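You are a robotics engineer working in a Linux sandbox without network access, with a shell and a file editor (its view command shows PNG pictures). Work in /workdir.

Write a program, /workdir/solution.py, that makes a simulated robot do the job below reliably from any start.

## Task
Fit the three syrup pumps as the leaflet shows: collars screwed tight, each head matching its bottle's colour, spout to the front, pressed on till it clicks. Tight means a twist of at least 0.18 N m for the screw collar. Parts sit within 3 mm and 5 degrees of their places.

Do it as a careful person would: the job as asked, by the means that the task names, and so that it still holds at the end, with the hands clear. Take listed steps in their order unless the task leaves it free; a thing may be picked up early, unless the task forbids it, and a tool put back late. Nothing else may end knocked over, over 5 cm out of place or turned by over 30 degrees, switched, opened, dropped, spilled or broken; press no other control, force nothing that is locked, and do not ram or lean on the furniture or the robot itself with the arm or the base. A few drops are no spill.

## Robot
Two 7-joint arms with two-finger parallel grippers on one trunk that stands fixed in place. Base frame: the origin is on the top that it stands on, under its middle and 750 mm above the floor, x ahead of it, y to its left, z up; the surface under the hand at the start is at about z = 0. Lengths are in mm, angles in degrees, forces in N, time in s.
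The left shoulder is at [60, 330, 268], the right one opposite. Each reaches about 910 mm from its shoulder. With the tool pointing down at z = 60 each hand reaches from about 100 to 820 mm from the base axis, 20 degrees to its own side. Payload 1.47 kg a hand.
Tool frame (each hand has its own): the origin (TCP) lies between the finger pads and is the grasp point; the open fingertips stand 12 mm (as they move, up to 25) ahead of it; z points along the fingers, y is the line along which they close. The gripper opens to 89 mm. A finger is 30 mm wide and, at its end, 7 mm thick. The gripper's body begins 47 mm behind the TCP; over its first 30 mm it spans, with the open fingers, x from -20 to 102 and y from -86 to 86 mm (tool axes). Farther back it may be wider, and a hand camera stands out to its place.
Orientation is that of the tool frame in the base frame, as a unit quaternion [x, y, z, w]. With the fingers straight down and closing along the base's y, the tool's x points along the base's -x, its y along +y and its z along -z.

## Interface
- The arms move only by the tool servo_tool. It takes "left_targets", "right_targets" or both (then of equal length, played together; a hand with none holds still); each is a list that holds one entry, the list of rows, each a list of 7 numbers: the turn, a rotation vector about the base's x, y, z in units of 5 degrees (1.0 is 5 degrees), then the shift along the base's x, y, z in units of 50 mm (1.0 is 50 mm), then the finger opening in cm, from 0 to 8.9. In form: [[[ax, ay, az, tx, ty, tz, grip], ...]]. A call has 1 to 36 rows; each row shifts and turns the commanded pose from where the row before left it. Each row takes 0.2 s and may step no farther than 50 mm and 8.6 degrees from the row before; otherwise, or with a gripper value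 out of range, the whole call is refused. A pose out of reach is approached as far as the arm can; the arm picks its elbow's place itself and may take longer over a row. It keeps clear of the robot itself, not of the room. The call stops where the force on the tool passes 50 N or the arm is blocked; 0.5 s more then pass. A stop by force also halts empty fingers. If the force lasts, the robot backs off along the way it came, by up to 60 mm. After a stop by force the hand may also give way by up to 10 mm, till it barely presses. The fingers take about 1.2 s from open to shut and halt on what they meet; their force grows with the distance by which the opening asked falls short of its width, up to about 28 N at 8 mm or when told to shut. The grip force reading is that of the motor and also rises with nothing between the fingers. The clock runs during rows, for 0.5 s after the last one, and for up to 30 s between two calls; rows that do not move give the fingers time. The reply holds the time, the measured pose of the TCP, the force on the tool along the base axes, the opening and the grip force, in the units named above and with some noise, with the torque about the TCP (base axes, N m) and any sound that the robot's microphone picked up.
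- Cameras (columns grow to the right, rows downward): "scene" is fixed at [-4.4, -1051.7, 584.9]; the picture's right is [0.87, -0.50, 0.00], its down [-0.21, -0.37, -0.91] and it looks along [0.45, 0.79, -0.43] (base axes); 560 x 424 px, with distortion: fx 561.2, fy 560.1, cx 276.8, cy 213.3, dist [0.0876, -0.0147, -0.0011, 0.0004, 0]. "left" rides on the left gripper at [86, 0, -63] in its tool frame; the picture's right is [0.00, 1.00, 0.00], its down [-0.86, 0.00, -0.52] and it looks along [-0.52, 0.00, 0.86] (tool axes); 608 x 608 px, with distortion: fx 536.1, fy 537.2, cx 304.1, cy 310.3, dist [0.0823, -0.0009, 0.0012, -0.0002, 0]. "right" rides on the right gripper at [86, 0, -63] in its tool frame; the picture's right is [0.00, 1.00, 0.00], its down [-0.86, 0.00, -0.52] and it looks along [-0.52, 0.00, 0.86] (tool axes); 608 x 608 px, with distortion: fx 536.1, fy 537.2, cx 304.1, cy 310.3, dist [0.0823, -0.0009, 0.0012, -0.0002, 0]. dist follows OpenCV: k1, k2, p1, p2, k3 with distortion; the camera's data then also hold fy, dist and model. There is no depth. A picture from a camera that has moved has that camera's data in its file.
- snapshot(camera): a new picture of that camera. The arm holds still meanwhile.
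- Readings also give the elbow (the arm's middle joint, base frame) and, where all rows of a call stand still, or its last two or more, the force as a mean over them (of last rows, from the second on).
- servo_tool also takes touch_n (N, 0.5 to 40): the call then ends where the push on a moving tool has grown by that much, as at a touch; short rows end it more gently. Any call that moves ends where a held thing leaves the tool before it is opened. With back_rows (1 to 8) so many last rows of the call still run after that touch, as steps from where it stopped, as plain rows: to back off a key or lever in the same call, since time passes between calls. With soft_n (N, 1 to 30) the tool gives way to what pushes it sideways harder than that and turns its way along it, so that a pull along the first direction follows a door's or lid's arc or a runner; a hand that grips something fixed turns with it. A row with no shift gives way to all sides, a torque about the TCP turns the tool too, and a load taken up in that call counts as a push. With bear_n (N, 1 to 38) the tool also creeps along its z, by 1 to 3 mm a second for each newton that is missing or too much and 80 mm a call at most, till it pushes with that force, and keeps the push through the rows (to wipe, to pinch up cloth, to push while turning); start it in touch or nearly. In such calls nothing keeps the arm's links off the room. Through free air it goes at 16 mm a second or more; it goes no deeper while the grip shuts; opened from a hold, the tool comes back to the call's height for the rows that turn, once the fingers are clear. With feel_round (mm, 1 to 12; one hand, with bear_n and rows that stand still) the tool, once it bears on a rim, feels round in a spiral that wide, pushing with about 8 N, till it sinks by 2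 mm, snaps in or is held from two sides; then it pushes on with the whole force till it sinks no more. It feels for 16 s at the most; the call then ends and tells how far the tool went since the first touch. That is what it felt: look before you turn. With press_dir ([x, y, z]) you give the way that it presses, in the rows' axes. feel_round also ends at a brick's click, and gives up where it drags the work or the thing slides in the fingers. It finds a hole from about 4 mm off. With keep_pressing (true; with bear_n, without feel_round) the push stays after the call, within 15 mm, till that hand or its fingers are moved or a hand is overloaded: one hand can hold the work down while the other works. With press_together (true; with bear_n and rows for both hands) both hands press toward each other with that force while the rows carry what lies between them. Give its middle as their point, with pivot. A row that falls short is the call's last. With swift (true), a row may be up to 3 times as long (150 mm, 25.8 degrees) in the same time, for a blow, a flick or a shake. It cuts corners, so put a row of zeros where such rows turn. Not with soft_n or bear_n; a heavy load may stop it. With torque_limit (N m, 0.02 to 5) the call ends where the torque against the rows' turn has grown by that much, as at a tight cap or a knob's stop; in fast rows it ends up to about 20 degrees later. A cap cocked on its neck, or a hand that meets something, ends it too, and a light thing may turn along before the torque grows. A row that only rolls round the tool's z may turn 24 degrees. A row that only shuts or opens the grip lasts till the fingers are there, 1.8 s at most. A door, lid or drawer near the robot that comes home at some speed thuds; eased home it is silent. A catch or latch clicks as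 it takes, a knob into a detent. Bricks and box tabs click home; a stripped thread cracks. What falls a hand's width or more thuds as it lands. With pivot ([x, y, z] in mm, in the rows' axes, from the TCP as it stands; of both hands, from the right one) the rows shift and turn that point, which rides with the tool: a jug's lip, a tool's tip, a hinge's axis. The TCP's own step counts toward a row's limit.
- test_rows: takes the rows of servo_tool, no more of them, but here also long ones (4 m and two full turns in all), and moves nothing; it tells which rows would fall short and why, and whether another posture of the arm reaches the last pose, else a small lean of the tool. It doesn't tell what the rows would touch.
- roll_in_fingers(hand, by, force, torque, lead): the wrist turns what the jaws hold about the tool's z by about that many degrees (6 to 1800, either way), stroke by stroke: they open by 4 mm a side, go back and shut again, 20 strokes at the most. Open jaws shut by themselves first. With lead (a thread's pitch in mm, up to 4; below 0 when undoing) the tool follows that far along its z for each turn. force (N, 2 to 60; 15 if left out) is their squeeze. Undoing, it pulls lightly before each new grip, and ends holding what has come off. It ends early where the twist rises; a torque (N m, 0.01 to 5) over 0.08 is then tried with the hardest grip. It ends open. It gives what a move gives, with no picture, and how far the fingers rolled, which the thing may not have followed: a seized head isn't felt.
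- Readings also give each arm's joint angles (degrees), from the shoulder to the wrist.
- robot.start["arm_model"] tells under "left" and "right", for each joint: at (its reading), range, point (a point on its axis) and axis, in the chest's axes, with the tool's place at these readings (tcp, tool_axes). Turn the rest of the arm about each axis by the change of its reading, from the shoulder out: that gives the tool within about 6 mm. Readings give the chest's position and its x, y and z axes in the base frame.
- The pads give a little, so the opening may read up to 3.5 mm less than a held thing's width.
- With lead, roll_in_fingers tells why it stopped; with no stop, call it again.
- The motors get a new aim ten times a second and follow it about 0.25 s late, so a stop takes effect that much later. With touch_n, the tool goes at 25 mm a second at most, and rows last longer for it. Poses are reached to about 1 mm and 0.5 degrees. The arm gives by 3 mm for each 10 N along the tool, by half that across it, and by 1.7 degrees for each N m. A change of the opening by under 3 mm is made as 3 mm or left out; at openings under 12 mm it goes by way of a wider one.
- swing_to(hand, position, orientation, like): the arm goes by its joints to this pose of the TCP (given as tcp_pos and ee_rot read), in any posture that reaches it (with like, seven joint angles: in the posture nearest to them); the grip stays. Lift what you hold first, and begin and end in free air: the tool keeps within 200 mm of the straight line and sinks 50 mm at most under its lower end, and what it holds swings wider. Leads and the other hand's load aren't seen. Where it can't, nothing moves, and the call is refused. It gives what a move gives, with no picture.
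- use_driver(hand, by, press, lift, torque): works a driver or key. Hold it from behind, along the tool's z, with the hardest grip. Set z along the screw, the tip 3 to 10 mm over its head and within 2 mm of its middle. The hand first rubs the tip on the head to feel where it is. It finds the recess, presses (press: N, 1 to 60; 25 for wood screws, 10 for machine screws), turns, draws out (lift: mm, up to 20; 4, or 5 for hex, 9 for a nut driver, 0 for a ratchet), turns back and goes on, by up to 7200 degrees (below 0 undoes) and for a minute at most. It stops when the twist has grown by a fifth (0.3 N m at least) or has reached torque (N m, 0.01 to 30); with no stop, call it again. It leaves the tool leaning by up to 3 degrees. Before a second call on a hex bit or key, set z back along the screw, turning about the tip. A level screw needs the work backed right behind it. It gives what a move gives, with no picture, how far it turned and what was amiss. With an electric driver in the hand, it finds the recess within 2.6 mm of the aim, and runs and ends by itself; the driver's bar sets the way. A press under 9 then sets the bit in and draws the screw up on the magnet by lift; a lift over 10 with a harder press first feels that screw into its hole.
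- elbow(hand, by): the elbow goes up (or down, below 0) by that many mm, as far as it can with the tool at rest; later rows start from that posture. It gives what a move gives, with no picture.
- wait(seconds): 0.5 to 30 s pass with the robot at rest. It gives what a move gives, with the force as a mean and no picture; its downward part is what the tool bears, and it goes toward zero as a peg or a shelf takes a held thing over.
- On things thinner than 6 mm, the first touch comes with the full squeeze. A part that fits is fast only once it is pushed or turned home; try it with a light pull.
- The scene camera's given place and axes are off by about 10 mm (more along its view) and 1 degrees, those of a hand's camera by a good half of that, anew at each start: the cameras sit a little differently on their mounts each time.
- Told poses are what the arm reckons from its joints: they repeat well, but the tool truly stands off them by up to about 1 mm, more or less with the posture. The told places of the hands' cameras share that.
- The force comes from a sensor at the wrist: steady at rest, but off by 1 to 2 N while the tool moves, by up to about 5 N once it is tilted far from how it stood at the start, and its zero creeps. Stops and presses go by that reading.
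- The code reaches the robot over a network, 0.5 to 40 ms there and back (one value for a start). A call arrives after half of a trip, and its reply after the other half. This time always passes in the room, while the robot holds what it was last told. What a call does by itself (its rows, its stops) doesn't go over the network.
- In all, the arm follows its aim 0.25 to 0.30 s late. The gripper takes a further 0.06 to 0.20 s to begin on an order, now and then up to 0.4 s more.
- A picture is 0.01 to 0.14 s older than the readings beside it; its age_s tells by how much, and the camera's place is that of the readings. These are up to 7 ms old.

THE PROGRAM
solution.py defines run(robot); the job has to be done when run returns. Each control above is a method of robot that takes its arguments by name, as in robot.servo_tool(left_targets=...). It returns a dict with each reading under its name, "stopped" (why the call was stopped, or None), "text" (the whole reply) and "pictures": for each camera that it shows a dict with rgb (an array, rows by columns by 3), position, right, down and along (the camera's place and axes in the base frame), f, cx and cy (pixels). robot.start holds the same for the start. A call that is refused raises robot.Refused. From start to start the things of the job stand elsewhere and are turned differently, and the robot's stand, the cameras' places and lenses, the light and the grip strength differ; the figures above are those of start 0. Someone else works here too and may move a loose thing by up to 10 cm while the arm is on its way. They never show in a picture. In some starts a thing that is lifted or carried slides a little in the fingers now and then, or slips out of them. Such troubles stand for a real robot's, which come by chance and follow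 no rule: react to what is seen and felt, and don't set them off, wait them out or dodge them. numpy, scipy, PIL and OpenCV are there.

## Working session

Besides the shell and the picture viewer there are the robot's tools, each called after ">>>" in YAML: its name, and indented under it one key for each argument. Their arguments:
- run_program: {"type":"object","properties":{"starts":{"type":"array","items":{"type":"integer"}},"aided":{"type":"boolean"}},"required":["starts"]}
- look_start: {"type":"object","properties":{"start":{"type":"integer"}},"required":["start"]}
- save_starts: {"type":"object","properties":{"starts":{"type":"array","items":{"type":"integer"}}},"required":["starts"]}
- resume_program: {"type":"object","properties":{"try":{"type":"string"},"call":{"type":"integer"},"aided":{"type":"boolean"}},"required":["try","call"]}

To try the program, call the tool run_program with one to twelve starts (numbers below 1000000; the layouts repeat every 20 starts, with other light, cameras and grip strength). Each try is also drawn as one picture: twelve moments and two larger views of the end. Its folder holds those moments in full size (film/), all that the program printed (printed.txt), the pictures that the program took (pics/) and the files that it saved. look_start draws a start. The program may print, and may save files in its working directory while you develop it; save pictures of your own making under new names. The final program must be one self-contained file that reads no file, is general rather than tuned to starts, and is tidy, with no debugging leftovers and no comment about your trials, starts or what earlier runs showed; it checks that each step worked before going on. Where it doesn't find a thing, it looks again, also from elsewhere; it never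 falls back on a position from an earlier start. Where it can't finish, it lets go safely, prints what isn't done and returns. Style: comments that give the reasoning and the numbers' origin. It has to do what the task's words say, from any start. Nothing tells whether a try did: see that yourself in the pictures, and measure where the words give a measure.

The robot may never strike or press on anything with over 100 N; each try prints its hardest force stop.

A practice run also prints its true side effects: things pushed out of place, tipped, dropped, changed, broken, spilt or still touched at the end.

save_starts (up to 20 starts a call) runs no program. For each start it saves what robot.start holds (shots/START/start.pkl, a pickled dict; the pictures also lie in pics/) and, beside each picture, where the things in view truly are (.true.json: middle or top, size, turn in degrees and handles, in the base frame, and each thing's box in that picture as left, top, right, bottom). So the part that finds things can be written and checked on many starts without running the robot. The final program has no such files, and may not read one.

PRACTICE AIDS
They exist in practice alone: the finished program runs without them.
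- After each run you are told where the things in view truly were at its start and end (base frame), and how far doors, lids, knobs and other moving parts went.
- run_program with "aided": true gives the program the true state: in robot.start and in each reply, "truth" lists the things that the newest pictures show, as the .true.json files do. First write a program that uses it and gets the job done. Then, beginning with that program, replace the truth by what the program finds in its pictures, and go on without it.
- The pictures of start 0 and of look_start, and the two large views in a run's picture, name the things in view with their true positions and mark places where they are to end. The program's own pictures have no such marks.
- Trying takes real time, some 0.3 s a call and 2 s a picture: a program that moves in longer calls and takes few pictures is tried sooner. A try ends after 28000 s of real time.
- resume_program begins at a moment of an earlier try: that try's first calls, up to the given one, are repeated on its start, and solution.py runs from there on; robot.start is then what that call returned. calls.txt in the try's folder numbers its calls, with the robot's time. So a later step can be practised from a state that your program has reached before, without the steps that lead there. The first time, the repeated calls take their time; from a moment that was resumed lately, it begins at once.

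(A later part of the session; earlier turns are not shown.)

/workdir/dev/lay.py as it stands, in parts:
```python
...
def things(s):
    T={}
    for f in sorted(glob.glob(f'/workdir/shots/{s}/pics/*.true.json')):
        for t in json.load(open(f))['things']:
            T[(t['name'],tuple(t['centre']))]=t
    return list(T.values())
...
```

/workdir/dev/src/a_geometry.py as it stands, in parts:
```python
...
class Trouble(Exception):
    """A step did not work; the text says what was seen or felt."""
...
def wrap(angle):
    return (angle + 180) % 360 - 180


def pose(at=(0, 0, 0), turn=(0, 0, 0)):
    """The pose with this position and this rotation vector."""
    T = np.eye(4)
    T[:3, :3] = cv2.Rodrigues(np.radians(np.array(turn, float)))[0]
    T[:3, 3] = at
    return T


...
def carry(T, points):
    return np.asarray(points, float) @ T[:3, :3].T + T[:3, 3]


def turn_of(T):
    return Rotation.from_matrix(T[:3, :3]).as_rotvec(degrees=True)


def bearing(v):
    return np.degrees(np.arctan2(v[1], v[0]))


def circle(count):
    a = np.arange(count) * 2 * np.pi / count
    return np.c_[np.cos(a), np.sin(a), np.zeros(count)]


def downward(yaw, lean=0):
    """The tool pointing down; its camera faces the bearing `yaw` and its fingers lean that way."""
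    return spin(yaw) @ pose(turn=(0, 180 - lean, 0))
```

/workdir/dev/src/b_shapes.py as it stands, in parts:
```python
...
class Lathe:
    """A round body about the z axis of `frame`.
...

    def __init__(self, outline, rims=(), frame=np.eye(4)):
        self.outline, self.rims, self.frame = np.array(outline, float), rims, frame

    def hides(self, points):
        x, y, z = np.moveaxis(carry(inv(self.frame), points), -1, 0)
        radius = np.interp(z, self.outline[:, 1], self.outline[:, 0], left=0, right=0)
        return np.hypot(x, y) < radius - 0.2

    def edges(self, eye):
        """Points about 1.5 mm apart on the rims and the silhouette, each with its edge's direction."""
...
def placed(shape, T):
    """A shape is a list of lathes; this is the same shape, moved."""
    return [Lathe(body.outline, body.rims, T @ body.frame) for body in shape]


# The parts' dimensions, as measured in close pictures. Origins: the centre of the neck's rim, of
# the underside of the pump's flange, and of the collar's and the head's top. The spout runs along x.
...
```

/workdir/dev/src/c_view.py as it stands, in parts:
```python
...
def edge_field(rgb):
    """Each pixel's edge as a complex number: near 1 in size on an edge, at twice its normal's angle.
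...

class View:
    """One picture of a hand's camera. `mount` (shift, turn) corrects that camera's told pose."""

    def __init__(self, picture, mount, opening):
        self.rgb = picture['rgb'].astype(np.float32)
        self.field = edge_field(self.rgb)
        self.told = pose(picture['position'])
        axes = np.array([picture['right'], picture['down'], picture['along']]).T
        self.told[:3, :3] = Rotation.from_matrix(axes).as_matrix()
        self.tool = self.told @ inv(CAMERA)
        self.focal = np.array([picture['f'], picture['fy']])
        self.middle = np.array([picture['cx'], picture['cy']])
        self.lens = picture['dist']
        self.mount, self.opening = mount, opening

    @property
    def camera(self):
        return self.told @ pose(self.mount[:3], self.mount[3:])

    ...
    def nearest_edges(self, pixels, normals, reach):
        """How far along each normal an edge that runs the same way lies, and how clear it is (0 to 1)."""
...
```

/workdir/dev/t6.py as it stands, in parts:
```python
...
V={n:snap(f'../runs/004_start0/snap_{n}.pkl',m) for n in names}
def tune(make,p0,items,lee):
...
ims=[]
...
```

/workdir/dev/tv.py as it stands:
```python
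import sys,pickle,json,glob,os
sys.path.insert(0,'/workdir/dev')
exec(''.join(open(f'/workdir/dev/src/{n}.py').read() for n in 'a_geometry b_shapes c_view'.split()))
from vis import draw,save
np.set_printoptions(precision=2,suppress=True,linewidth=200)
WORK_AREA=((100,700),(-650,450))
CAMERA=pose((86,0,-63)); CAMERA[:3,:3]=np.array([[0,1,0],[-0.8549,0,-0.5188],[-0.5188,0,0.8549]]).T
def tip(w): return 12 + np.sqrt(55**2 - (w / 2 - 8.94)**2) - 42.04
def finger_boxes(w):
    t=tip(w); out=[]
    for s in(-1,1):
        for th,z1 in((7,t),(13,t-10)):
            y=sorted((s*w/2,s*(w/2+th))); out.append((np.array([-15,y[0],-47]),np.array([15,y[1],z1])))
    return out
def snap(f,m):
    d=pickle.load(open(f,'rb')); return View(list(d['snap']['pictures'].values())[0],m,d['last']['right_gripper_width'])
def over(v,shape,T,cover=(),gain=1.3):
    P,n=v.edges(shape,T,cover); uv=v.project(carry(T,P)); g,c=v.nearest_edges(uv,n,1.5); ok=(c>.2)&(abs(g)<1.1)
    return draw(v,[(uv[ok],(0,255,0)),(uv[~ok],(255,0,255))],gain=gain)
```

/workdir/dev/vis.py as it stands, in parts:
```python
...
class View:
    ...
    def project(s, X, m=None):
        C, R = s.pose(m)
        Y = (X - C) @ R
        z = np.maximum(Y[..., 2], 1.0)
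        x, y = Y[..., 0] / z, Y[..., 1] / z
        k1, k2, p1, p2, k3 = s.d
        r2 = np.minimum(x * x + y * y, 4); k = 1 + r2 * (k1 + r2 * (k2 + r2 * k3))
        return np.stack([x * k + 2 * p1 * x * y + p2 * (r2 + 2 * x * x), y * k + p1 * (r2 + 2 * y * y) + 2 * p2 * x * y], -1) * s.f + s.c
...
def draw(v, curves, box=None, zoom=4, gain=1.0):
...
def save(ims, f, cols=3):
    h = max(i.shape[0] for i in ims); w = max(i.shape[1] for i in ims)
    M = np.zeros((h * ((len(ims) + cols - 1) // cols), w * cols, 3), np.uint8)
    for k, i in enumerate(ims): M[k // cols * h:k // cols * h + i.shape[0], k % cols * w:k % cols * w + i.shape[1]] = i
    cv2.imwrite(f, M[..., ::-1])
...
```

View /workdir/dev/m.png

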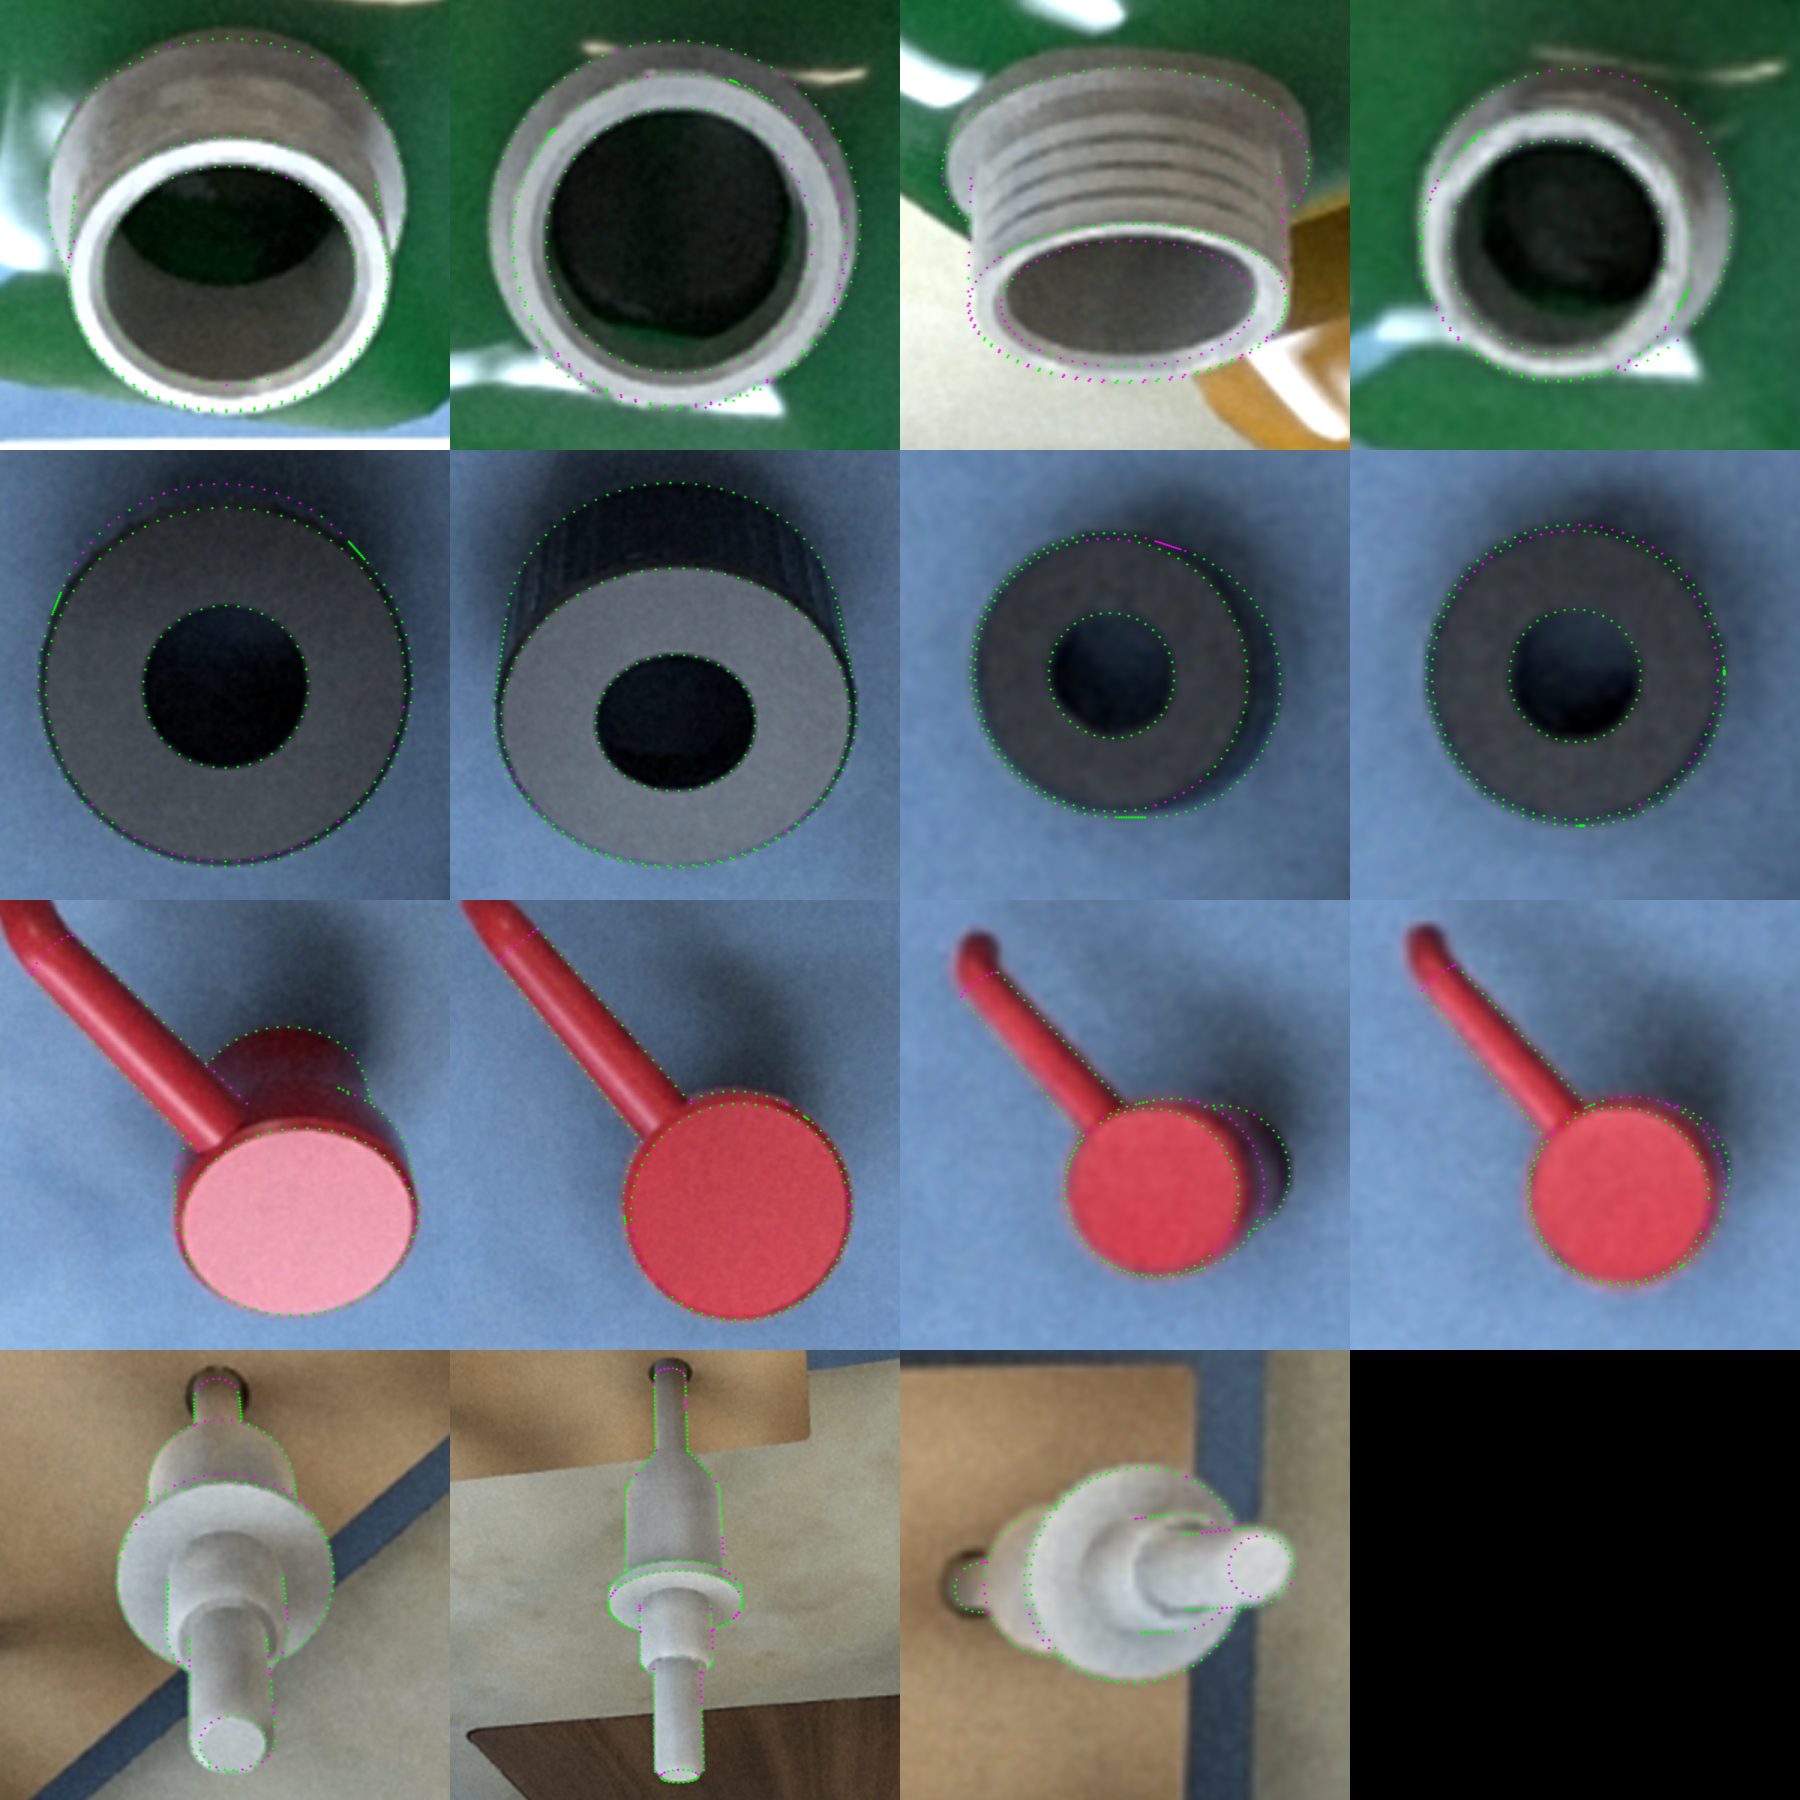

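```bash
cd /workdir/dev; python3 - <<'E'
s=open('src/b_shapes.py').read()
s=s.replace('''    def __init__(self, outline, rims=(), frame=np.eye(4)):
        self.outline, self.rims, self.frame = np.array(outline, float), rims, frame
''','''    def __init__(self, outline, rims=(), bore=0, frame=np.eye(4)):
        self.outline, self.rims, self.bore, self.frame = np.array(outline, float), rims, bore, frame
''').replace('return np.hypot(x, y) < radius - 0.2','return (np.hypot(x, y) < radius - 0.2) & (np.hypot(x, y) >= self.bore)').replace('Lathe(body.outline, body.rims, T @ body.frame)','Lathe(body.outline, body.rims, body.bore, T @ body.frame)')
open('src/b_shapes.py','w').write(s)
s=open('t6.py').read()
a=s.index('ims=[]')
open('t7.py','w').write(s[:a]+'''ims=[]
ims+=tune(lambda a,b,c,d,e,f,g,h,i:[Lathe([(e,g),(e,f),(c,f),(c,d),(b,0)],[(a,0),(b,0),(h,i)],bore=13.5)],(13,15,15.5,-1.5,18,-15,-17.5,12,-1),[(pose((356.5,-214.8,143.3)),('neck1','neck2','neck3','over1','over2','over3')),(pose((373.6,-121.4,143.3)),('neck1','neck2','neck3','over1','over2','over3'))],(3,3,1,.1,.1,0))
save(ims,'m.png',3)
''')
E
python3 t7.py
```

```text
[ 12.28  15.2   15.2    0.08  18.05 -15.44 -17.54  12.13  -0.96] [0.02 0.01 0.02 0.23 0.02 0.16 0.06 0.01 0.04] [0.8341543513957307, 0.788160185722577] [(array([ 356.55, -214.68,  143.65]), array([-0.05,  0.01,  0.  ])), (array([ 373.67, -121.33,  143.45]), array([ 0.04,  0.06, -0.  ]))]
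```

View /workdir/dev/m.png

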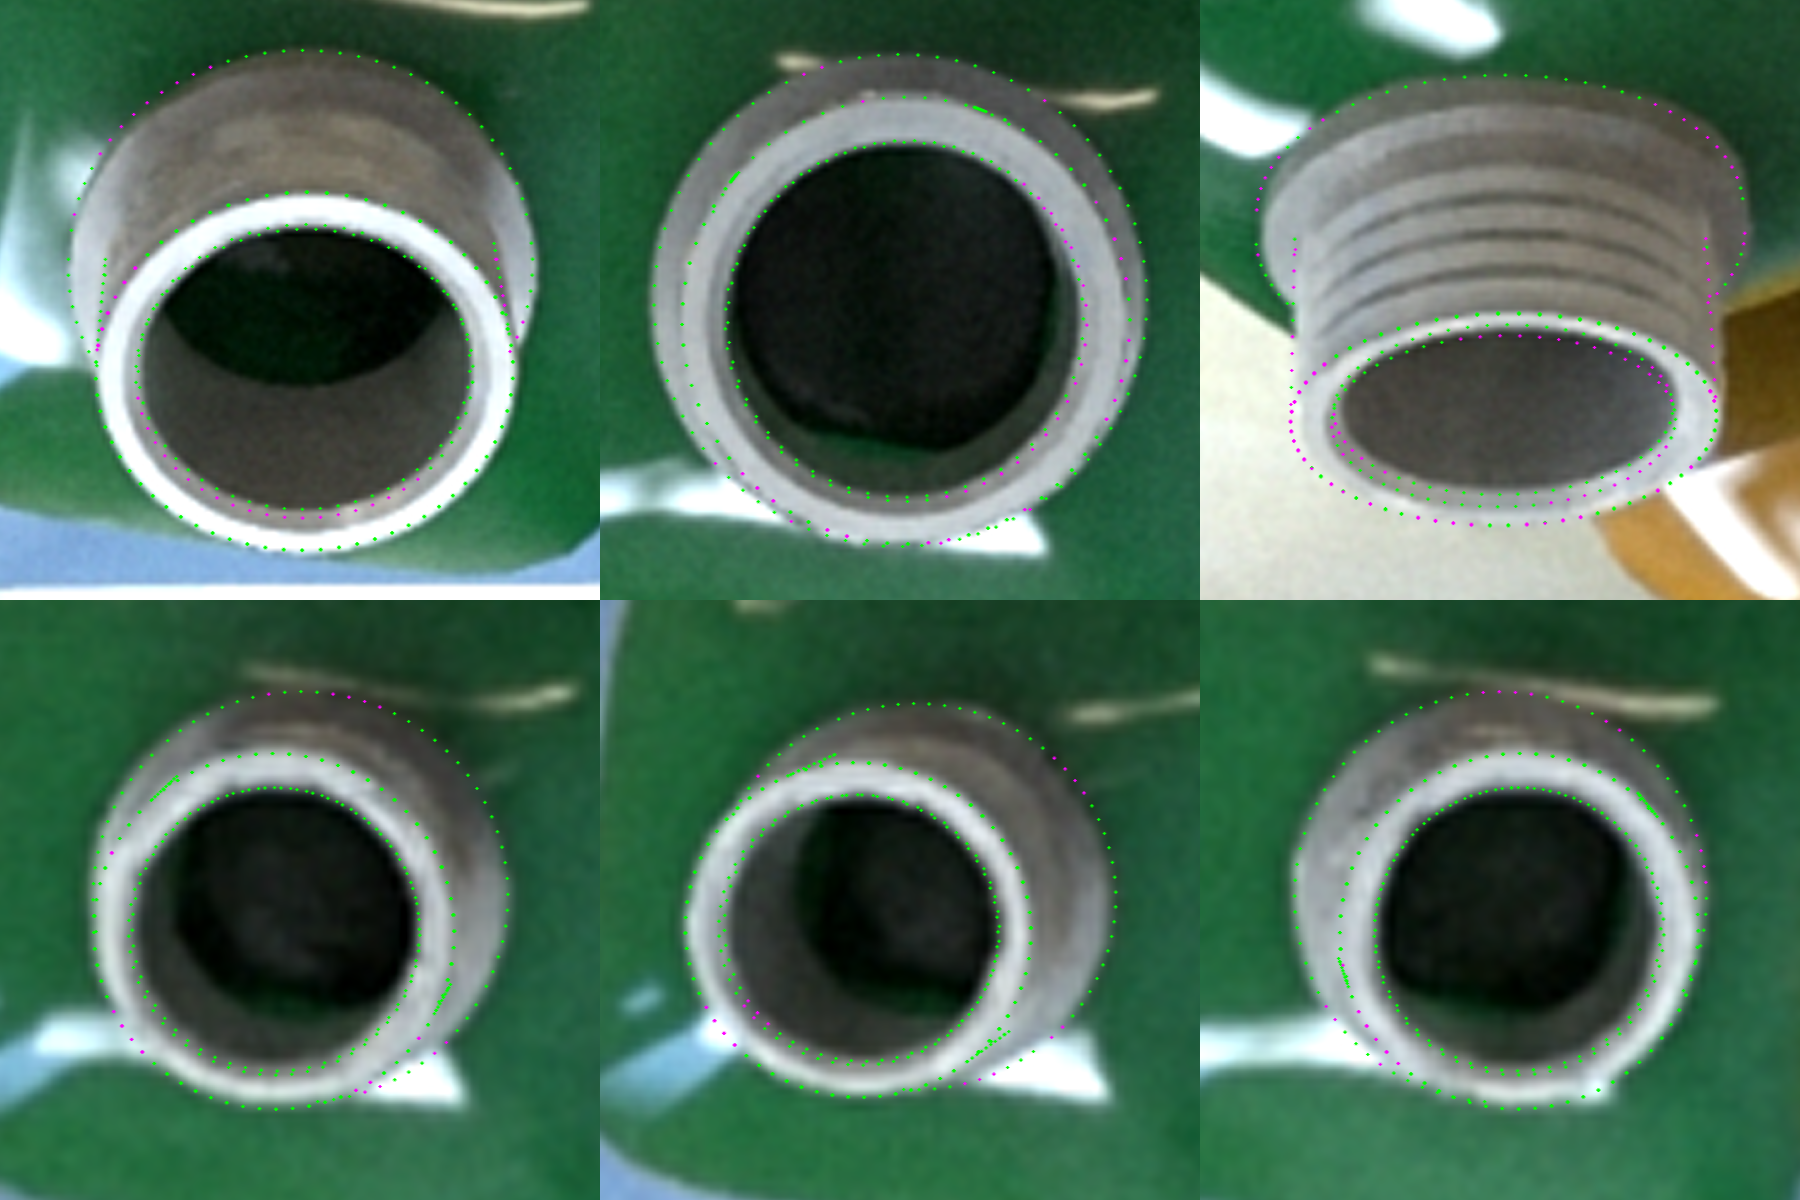

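```bash
cd /workdir/dev; python3 - <<'E'
s=open('t6.py').read()
a=s.index('ims=[]')
open('t7.py','w').write(s[:a]+'''ims=[]
ims+=tune(lambda a,b,e,f,g,h,i:[Lathe([(e,g),(e,f),(b,f),(b,0)],[(a,0),(b,0),(h,i)],bore=12.2)],(12.7,15,18,-15.5,-17.5,12,-2),[(pose((356.5,-214.8,143.3)),('neck1','neck2','neck3')),(pose((373.6,-121.4,143.3)),('neck1','neck2','neck3'))],(3,3,1,.1,.1,0))
from t3 import side
from vis import load_snap
for n,c in (('neck1',(356.5,-214.7)),('neck2',(356.5,-214.7)),('neck3',(356.5,-214.7))):
    v=V[n]; x,y=np.meshgrid(np.arange(-20,20,1/15),np.arange(20,-20,-1/15)); uv=v.project(np.stack([x+c[0],y+c[1],0*x+143.5],-1)).astype(np.float32)
    im=cv2.remap(v.rgb,uv,None,cv2.INTER_CUBIC).clip(0,255).astype(np.uint8)
    for r in(12,13,15): 
        for p in circle(36)*r: cv2.circle(im,(int(300+15*p[0]),int(300+15*p[1])),1,(255,0,0),-1)
    ims.append(im)
save(ims,'m.png',3)
''')
E
python3 t7.py
```

```text
[ 13.15  15.17  18.09 -15.85 -17.78  12.14  -1.43] [0.02 0.01 0.03 0.16 0.06 0.03 0.06] [0.7331081081081081, 0.7204301075268817] [(array([ 356.62, -214.68,  143.81]), array([-0.  ,  0.04,  0.  ])), (array([ 374.02, -120.58,  143.56]), array([0.06, 0.  , 0.  ]))]
```

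View /workdir/dev/m.png

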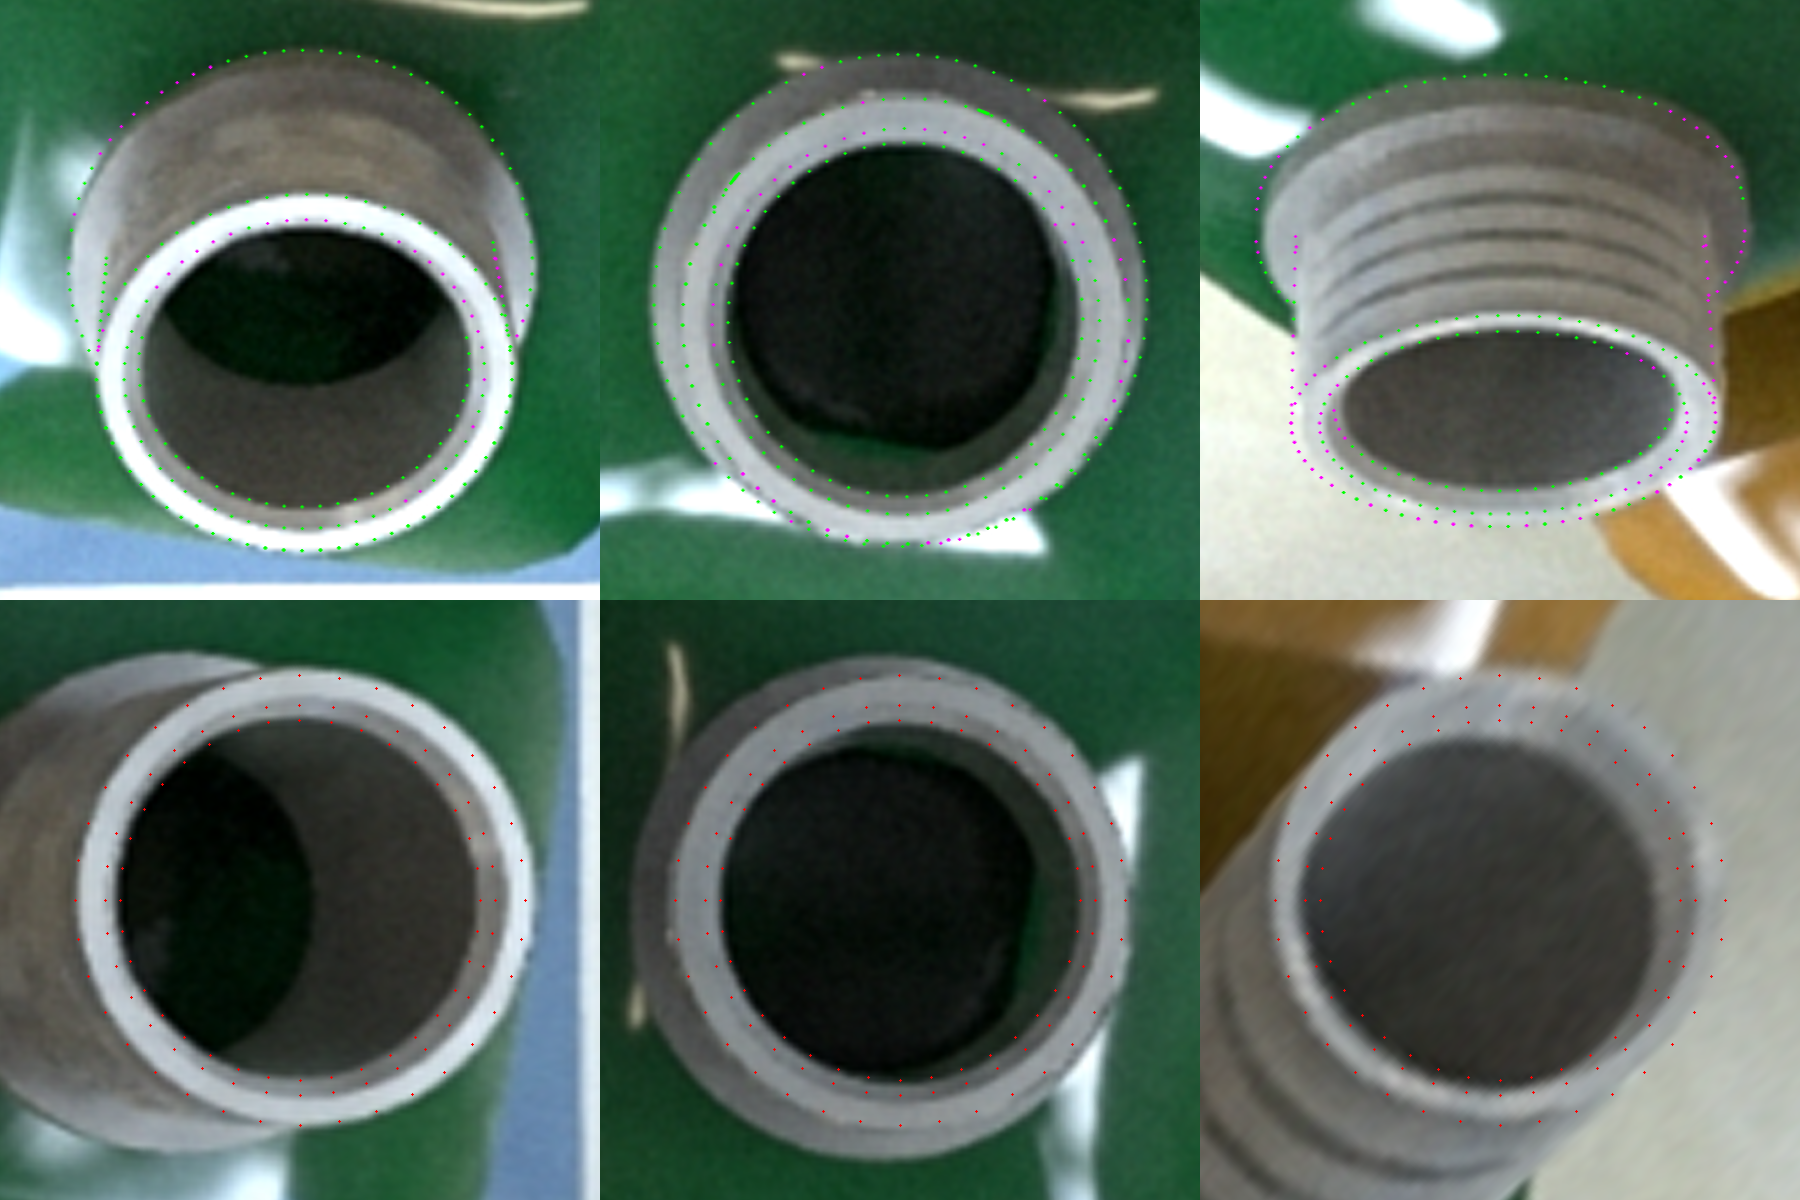

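```bash
cd /workdir/dev; python3 - <<'E'
s=open('src/b_shapes.py').read()
a=s.index("# The parts' dimensions")
s=s[:a]+'''# The dimensions were measured in close pictures. The origins are the centres of the neck's rim, of
# the underside of the pump's flange, and of the collar's and the head's top; the spout runs along x.
NECK = [Lathe([(18.1, -17.8), (18.1, -15.8), (15.2, -15.8), (15.2, 0)], [(15.2, 0), (12.1, -1.3)], bore=13.3)]
PUMP_TOP = [Lathe([(15, 0), (15, 2.5), (8, 2.5), (8, 16.3), (6.5, 18), (5, 18), (5, 41), (4, 42)],
                  [(15, 2.5), (4, 42)])]
PUMP_BODY = [Lathe([(4, -62), (4, -40), (11.4, -28), (11.4, 0)])]
DIP_TUBE = [Lathe([(4, -118), (4, -62)])]
COLLAR_BODY = [Lathe([(19.5, -20), (19.5, -0.9), (18.6, 0)], [(18.6, 0), (8.55, 0)])]
HEAD_BODY = [Lathe([(11, -26), (11, -14), (14, -8), (14, -1.5), (13.2, 0)], [(13.2, 0)])]
SPOUT = [Lathe([(3.9, 12), (3.2, 42)], frame=pose((0, 0, -4.5), (0, 90, 0)))]


'''
open('src/b_shapes.py','w').write(s)
s=open('src/c_view.py').read()
s=s.replace('''class View:
    """One picture of a hand's camera. `mount` (shift, turn) corrects that camera's told pose."""

    def __init__(self, picture, mount, opening):
        self.rgb = picture['rgb'].astype(np.float32)
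        self.field = edge_field(self.rgb)
        self.told = pose(picture['position'])
        axes = np.array([picture['right'], picture['down'], picture['along']]).T
        self.told[:3, :3] = Rotation.from_matrix(axes).as_matrix()
        self.tool = self.told @ inv(CAMERA)
''','''def told_pose(picture):
    axes = np.array([picture['right'], picture['down'], picture['along']]).T
    return pose(picture['position'], Rotation.from_matrix(axes).as_rotvec(degrees=True))


class View:
    """One picture of a hand's camera."""

    def __init__(self, picture, hand):
        self.rgb = picture['rgb'].astype(np.float32)
        self.field = edge_field(self.rgb)
        self.told = told_pose(picture)
        self.tool = self.told @ inv(hand.camera)
''').replace("self.mount, self.opening = mount, opening","self.hand, self.opening = hand, hand.opening").replace("self.told @ pose(self.mount[:3], self.mount[3:])","self.told @ self.hand.mount")
open('src/c_view.py','w').write(s)
E
cat > src/d_hand.py <<'E'
# ---------------------------------------------------------------- the hands

def fingertip(opening):
    """How far the fingertips stand ahead of the TCP: they swing on 55 mm links, 12 mm ahead when open."""
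    return np.sqrt(55 ** 2 - (opening / 2 - 9) ** 2) - 30


def finger_boxes(opening):
    """Both fingers as (low, high) corners in the tool's frame: a thin end, a thick part and the links."""
    tip, inner = fingertip(opening), opening / 2
    return [np.sort([(-15, side * inner, -47), (15, side * (inner + thick), end)], axis=0)
            for side in (-1, 1) for thick, end in ((7, tip), (14, tip - 10), (30, tip - 42))]


def hand_points(opening):
    """Points that fill the fingers, the knuckles, the gripper's body and the camera, in the tool's frame."""
    boxes = finger_boxes(opening) + [((-20, -86, -80), (20, 86, -42)), ((-38, -55, -100), (38, 55, -60)),
                                     ((-56, -30, -120), (70, 30, -78)), ((68, -25, -100), (106, 25, -52))]
    return np.vstack([list(itertools.product(*(np.linspace(a, b, int((b - a) / 12) + 2) for a, b in zip(*box))))
                      for box in boxes])


class Hand:
    """One arm with its gripper and camera."""

    def __init__(self, robot, side):
        self.robot, self.side, self.reply = robot, side, robot.start
        self.model = robot.start['arm_model'][side]
        self.chest = np.array(robot.start['chest position'])
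        self.shoulder = self.chest + self.model['point'][0]
        self.camera = inv(self.tool) @ told_pose(robot.start['pictures'][side])
        self.mount = np.eye(4)      # how the camera really sits, relative to its told pose
        self.calibrated = False
        self.aim = self.tool        # rows add to the commanded pose, which a load pulls off the measured one
        self.grip = min(self.opening, 89)
        self.heard = ''

    def read(self, name):
        return np.array(self.reply[f'{self.side}_{name}'], float)

    @property
    def tool(self):
        return pose(self.read('tcp_pos'), Rotation.from_quat(self.read('ee_rot')).as_rotvec(degrees=True))

    @property
    def opening(self):
        return float(self.read('gripper_width'))

    @property
    def force(self):
        return self.read('mean force' if f'{self.side}_mean force' in self.reply else 'contact_force')

    def note(self, reply, aim=None):
        """Take in a call's reply. After a stop, the commanded pose is wherever the tool got to."""
        self.reply = reply
        self.heard += str(reply.get('heard') or '')
        self.aim = self.tool if aim is None or reply['stopped'] else aim
        return reply['stopped']

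    def rows_to(self, T):
        shift, turn = T[:3, 3] - self.aim[:3, 3], turn_of(T @ inv(self.aim))
        count = int(max(norm(shift) / 30, norm(turn) / 8)) + 1
        return [[*map(float, turn / 5 / count), *map(float, shift / 50 / count), self.grip / 10]] * count

    def move(self, T, rest=0, **options):
        """Go straight to T, then stand for `rest` rows. Returns why it was stopped, if it was."""
        rows = self.rows_to(T) + [[0] * 6 + [self.grip / 10]] * rest
        return self.note(self.robot.servo_tool(**{f'{self.side}_targets': [rows]}, **options), T)

    def go(self, T, careful=False):
        """Go straight to T through what should be free air; a careful move ends at a light touch."""
        verdict = self.robot.test_rows(**{f'{self.side}_targets': [self.rows_to(T)]})['text']
        if 'fall short' in verdict:
            raise Trouble(f'the {self.side} arm cannot reach {T[:3, 3].round()}')
        stopped = self.move(T, rest=2, **({'touch_n': TOUCH} if careful else {}))
        if stopped or norm(self.tool[:3, 3] - T[:3, 3]) > 4:
            self.aim = self.tool
            raise Trouble(f'the {self.side} hand was held up at {self.tool[:3, 3].round()}: {stopped}')

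    def settle(self, T):
        """Go to T and trim the last half millimetre. The joints stick a little, so full steps would hunt."""
        self.move(T, rest=2)
        for _ in range(3):
            error = T[:3, 3] - self.tool[:3, 3]
            if not 0.25 < norm(error[:2]) < 3:
                break
            self.move(pose(0.7 * error) @ self.aim, rest=2)

    def set_grip(self, opening):
        self.grip = opening
        self.move(self.aim)

    def snapshot(self):
        return View(self.robot.snapshot(camera=self.side)['pictures'][self.side], self)

    def forward(self, joints):
        """The tool's pose at these joint angles, and how it moves with each joint."""
        T, points, axes = pose(self.chest), [], []
        for angle, zero, point, axis in zip(joints, *(self.model[k] for k in ('at', 'point', 'axis'))):
            points.append(carry(T, point))
            axes.append(T[:3, :3] @ axis)
            T = T @ pose(point, np.multiply(axis, angle - zero)) @ pose(np.negative(point))
        tool = pose(self.model['tcp'], Rotation.from_matrix(np.transpose(self.model['tool_axes'])).as_rotvec(degrees=True))
        T = T @ tool
        return T, np.vstack([np.radians(np.cross(axes, T[:3, 3] - points)).T, np.transpose(axes)])

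    def joints_for(self, T):
        """Joint angles for the pose T with the elbow up and well inside all limits, or None."""
        outward = bearing(T[:3, 3] - self.shoulder)
        joints = np.array([outward, -20, 0, 100, 0, 80, wrap(outward - bearing(T[:3, 0]))])
        scale = np.array([0.2] * 3 + [1] * 3)       # 5 mm weigh as much as one degree
        for _ in range(40):
            now, slopes = self.forward(joints)
            error = np.r_[T[:3, 3] - now[:3, 3], turn_of(T @ inv(now))] * scale
            slopes = slopes * scale[:, None]
            solve = slopes.T @ inv(slopes @ slopes.T + 1e-3 * np.eye(6))
            untwist = -0.5 * joints * (0, 0, 1, 0, 0.3, 0, 0)
            step = solve @ (error - slopes @ untwist) + untwist
            joints = joints + step / max(1, abs(step).max() / 20)
            if abs(step).max() < 0.1:
                break
        joints[6] = wrap(joints[6])
        low, high = np.transpose(self.model['range'])
        margin = np.array([8, 5, 8, 10, 8, 8, 15])
        return joints if norm(error) < 0.2 and (joints > low + margin).all() and (joints < high - margin).all() else None

    def swing(self, T):
        """Go by the joints to T. Both ends must be high above everything."""
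        joints = self.joints_for(T)
        if joints is None:
            raise Trouble(f'the {self.side} arm has no posture for {T[:3, 3].round()}')
        try:
            reply = self.robot.swing_to(hand=self.side, position=T[:3, 3].tolist(), like=joints.tolist(),
                                        orientation=Rotation.from_matrix(T[:3, :3]).as_quat().tolist())
        except self.robot.Refused as refusal:
            raise Trouble(f'the {self.side} arm cannot swing to {T[:3, 3].round()}: {refusal}')
        if self.note(reply, T):
            raise Trouble(f'the {self.side} arm was stopped in a swing: {reply["stopped"]}')
        self.move(T, rest=1)


E
cat > tv.py <<'E'
import sys,pickle,json,glob,os,time,types
sys.path.insert(0,'/workdir/dev')
exec(''.join(open(f).read() for f in sorted(glob.glob('/workdir/dev/src/[a-y]_*.py'))))
from vis import draw,save
np.set_printoptions(precision=2,suppress=True,linewidth=200)
def fake(start=0):
    return types.SimpleNamespace(start=pickle.load(open(f'/workdir/shots/{start}/start.pkl','rb')))
def snap(f,hand):
    d=pickle.load(open(f,'rb')); hand.reply=d['last']; return View(list(d['snap']['pictures'].values())[0],hand)
def over(v,shape,T,cover=(),gain=1.3):
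    P,n=v.edges(shape,T,cover); uv=v.project(carry(T,P)); g,c=v.nearest_edges(uv,n,1.5); ok=(c>.2)&(abs(g)<1.1)
    return draw(v,[(uv[ok],(0,255,0)),(uv[~ok],(255,0,255))],gain=gain)
E
cat > t8.py <<'E'
exec(open('tv.py').read())
from lay import things
for s in range(20):
    r=fake(s); H=[Hand(r,k) for k in('right','left')]
    if s<4: print(H[0].camera[:3,3],turn_of(H[0].camera),H[1].camera[:3,3],turn_of(H[1].camera))
    out=[]; t0=time.time(); n=0
    def ok(p,zs):
        res=''
        for h in H:
            az=bearing(np.array([*p,0])-h.shoulder)
            res+=h.side[0].upper() if all(h.joints_for(pose((*p,z))@downward(az+180)) is not None for z in zs) else '-'
        return res
    for t in things(s):
        c=np.array(t['centre'][:2]); a=np.radians(t['yaw']); u=np.array([np.cos(a),np.sin(a)]); v=np.array([-u[1],u[0]])
        if t['name']=='syrup pump': out.append('p'+ok(c,(160,350)))
        if t['name']=='screw collar': out.append('c'+ok(c,(36,280)))
        if t['name']=='pump head': out.append('h'+ok(c+19*v,(43,280)))
        if t['name']=='syrup rack': out+=['n'+ok(c+k*95*u,(159,350)) for k in(-1,0,1)]
    print(s,' '.join(sorted(out)),round(time.time()-t0,2))
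h=H[0]
for z in(36,160,280,350,450):
    print(z,[ (r,h.joints_for(pose((60+r,-330,z))@downward(180)) is not None) for r in(130,150,170,190,210,600,620,640,660,680,700)])
print(h.joints_for(pose((260,-330,43))@downward(180)),h.joints_for(pose((260,-330,43))@downward(90)),h.joints_for(pose((500,-100,350))@downward(90,20)))
for a,b in(((250,200,350),(380,-200,350)),((400,150,350),(300,0,350)),((230,-330,280),(555,-100,280)),((250,-60,280),(400,-100,280)),((250,-330,280),(400,200,280))):
    q0,q1=(h.joints_for(pose(p)@downward(180)) for p in(a,b)); 
    if q0 is not None and q1 is not None: print([h.forward(q0+(q1-q0)*k)[0][2,3].round() for k in np.linspace(0,1,7)])
E
python3 t8.py
```

```text
[ 86.3   1.  -63.6] [-24.4  -24.51  87.55] [ 85.97   0.5  -63.17] [-24.36 -24.44  87.54]
0 c-- c-- cR- h-- hR- hR- nR- nRL nRL pRL pRL pRL 0.18
[ 77.5   -0.65 -50.3 ] [-24.42 -24.41  87.53] [ 85.88  -0.63 -63.17] [-24.38 -24.45  87.55]
1 c-- cR- cR- h-- hR- hR- nR- nRL nRL pRL pRL 0.17
[ 85.4   0.8 -63.9] [-24.33 -24.41  87.54] [ 85.3   0.3 -63.1] [-24.38 -24.4   87.56]
2 cR- cR- cRL h-- hR- hR- nR- nRL nRL p-L pRL pRL 0.2
[ 86.03   0.7  -63.43] [-24.51 -24.33  87.59] [ 85.93   0.23 -62.73] [-24.48 -24.34  87.6 ]
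3 cR- cR- cRL h-- hR- hR- nR- nRL nRL pRL pRL pRL 0.2
4 c-- c-- cR- h-- hR- hR- nR- nR- nRL pRL pRL pRL 0.2
5 c-- cR- cR- h-- hR- hR- nR- nRL nRL pRL pRL pRL 0.21
6 c-- cR- cRL h-- hR- hR- nR- nRL nRL p-L pRL pRL 0.2
7 c-- cR- cR- h-- hR- hR- nR- nR- nRL pRL pRL pRL 0.18
8 c-- cR- cR- h-- hR- hR- nR- nRL nRL pRL pRL pRL 0.19
9 c-- cR- cR- h-- h-- hR- nRL nRL nRL pRL pRL pRL 0.19
10 c-- cR- cR- h-- h-- hR- nR- nRL nRL pRL pRL pRL 0.19
11 c-- cR- cR- h-- h-- hR- nR- nRL nRL pRL pRL 0.16
12 c-- cR- cR- h-- hR- hR- nRL nRL nRL pRL pRL pRL 0.19
13 c-- cR- cR- h-- h-- hR- nR- nRL nRL pRL pRL pRL 0.19
14 c-- cR- cR- h-- h-- hR- nR- nRL nRL pRL pRL pRL 0.19
15 c-- cR- cRL h-- h-- hR- nRL nRL nRL pRL pRL pRL 0.2
16 c-- c-- cR- h-- h-- hR- nR- nR- nRL pRL pRL pRL 0.2
17 c-- cR- cR- h-- hR- hR- nRL nRL nRL pRL pRL pRL 0.19
18 c-- c-- cR- h-- hR- hR- nR- nR- nRL pRL pRL pRL 0.19
19 c-- c-- cR- h-- hR- hR- nR- nR- nRL pRL pRL pRL 0.18
36 [(130, False), (150, False), (170, False), (190, False), (210, False), (600, True), (620, True), (640, True), (660, True), (680, True), (700, True)]
160 [(130, False), (150, False), (170, False), (190, False), (210, True), (600, True), (620, True), (640, True), (660, True), (680, True), (700, True)]
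280 [(130, True), (150, True), (170, True), (190, True), (210, True), (600, True), (620, True), (640, True), (660, True), (680, False), (700, False)]
350 [(130, True), (150, True), (170, True), (190, True), (210, True), (600, True), (620, True), (640, False), (660, False), (680, False), (700, False)]
450 [(130, True), (150, True), (170, True), (190, True), (210, True), (600, False), (620, False), (640, False), (660, False), (680, False), (700, False)]
None None [ 19.87  -3.02  -0.62 103.86  19.66  73.31 104.52]
[np.float64(350.0), np.float64(362.0), np.float64(369.0), np.float64(372.0), np.float64(369.0), np.float64(362.0), np.float64(350.0)]
[np.float64(350.0), np.float64(359.0), np.float64(364.0), np.float64(366.0), np.float64(365.0), np.float64(359.0), np.float64(350.0)]
[np.float64(280.0), np.float64(314.0), np.float64(337.0), np.float64(346.0), np.float64(340.0), np.float64(318.0), np.float64(280.0)]
[np.float64(280.0), np.float64(282.0), np.float64(283.0), np.float64(283.0), np.float64(283.0), np.float64(282.0), np.float64(280.0)]
[np.float64(280.0), np.float64(331.0), np.float64(363.0), np.float64(375.0), np.float64(364.0), np.float64(332.0), np.float64(280.0)]
```

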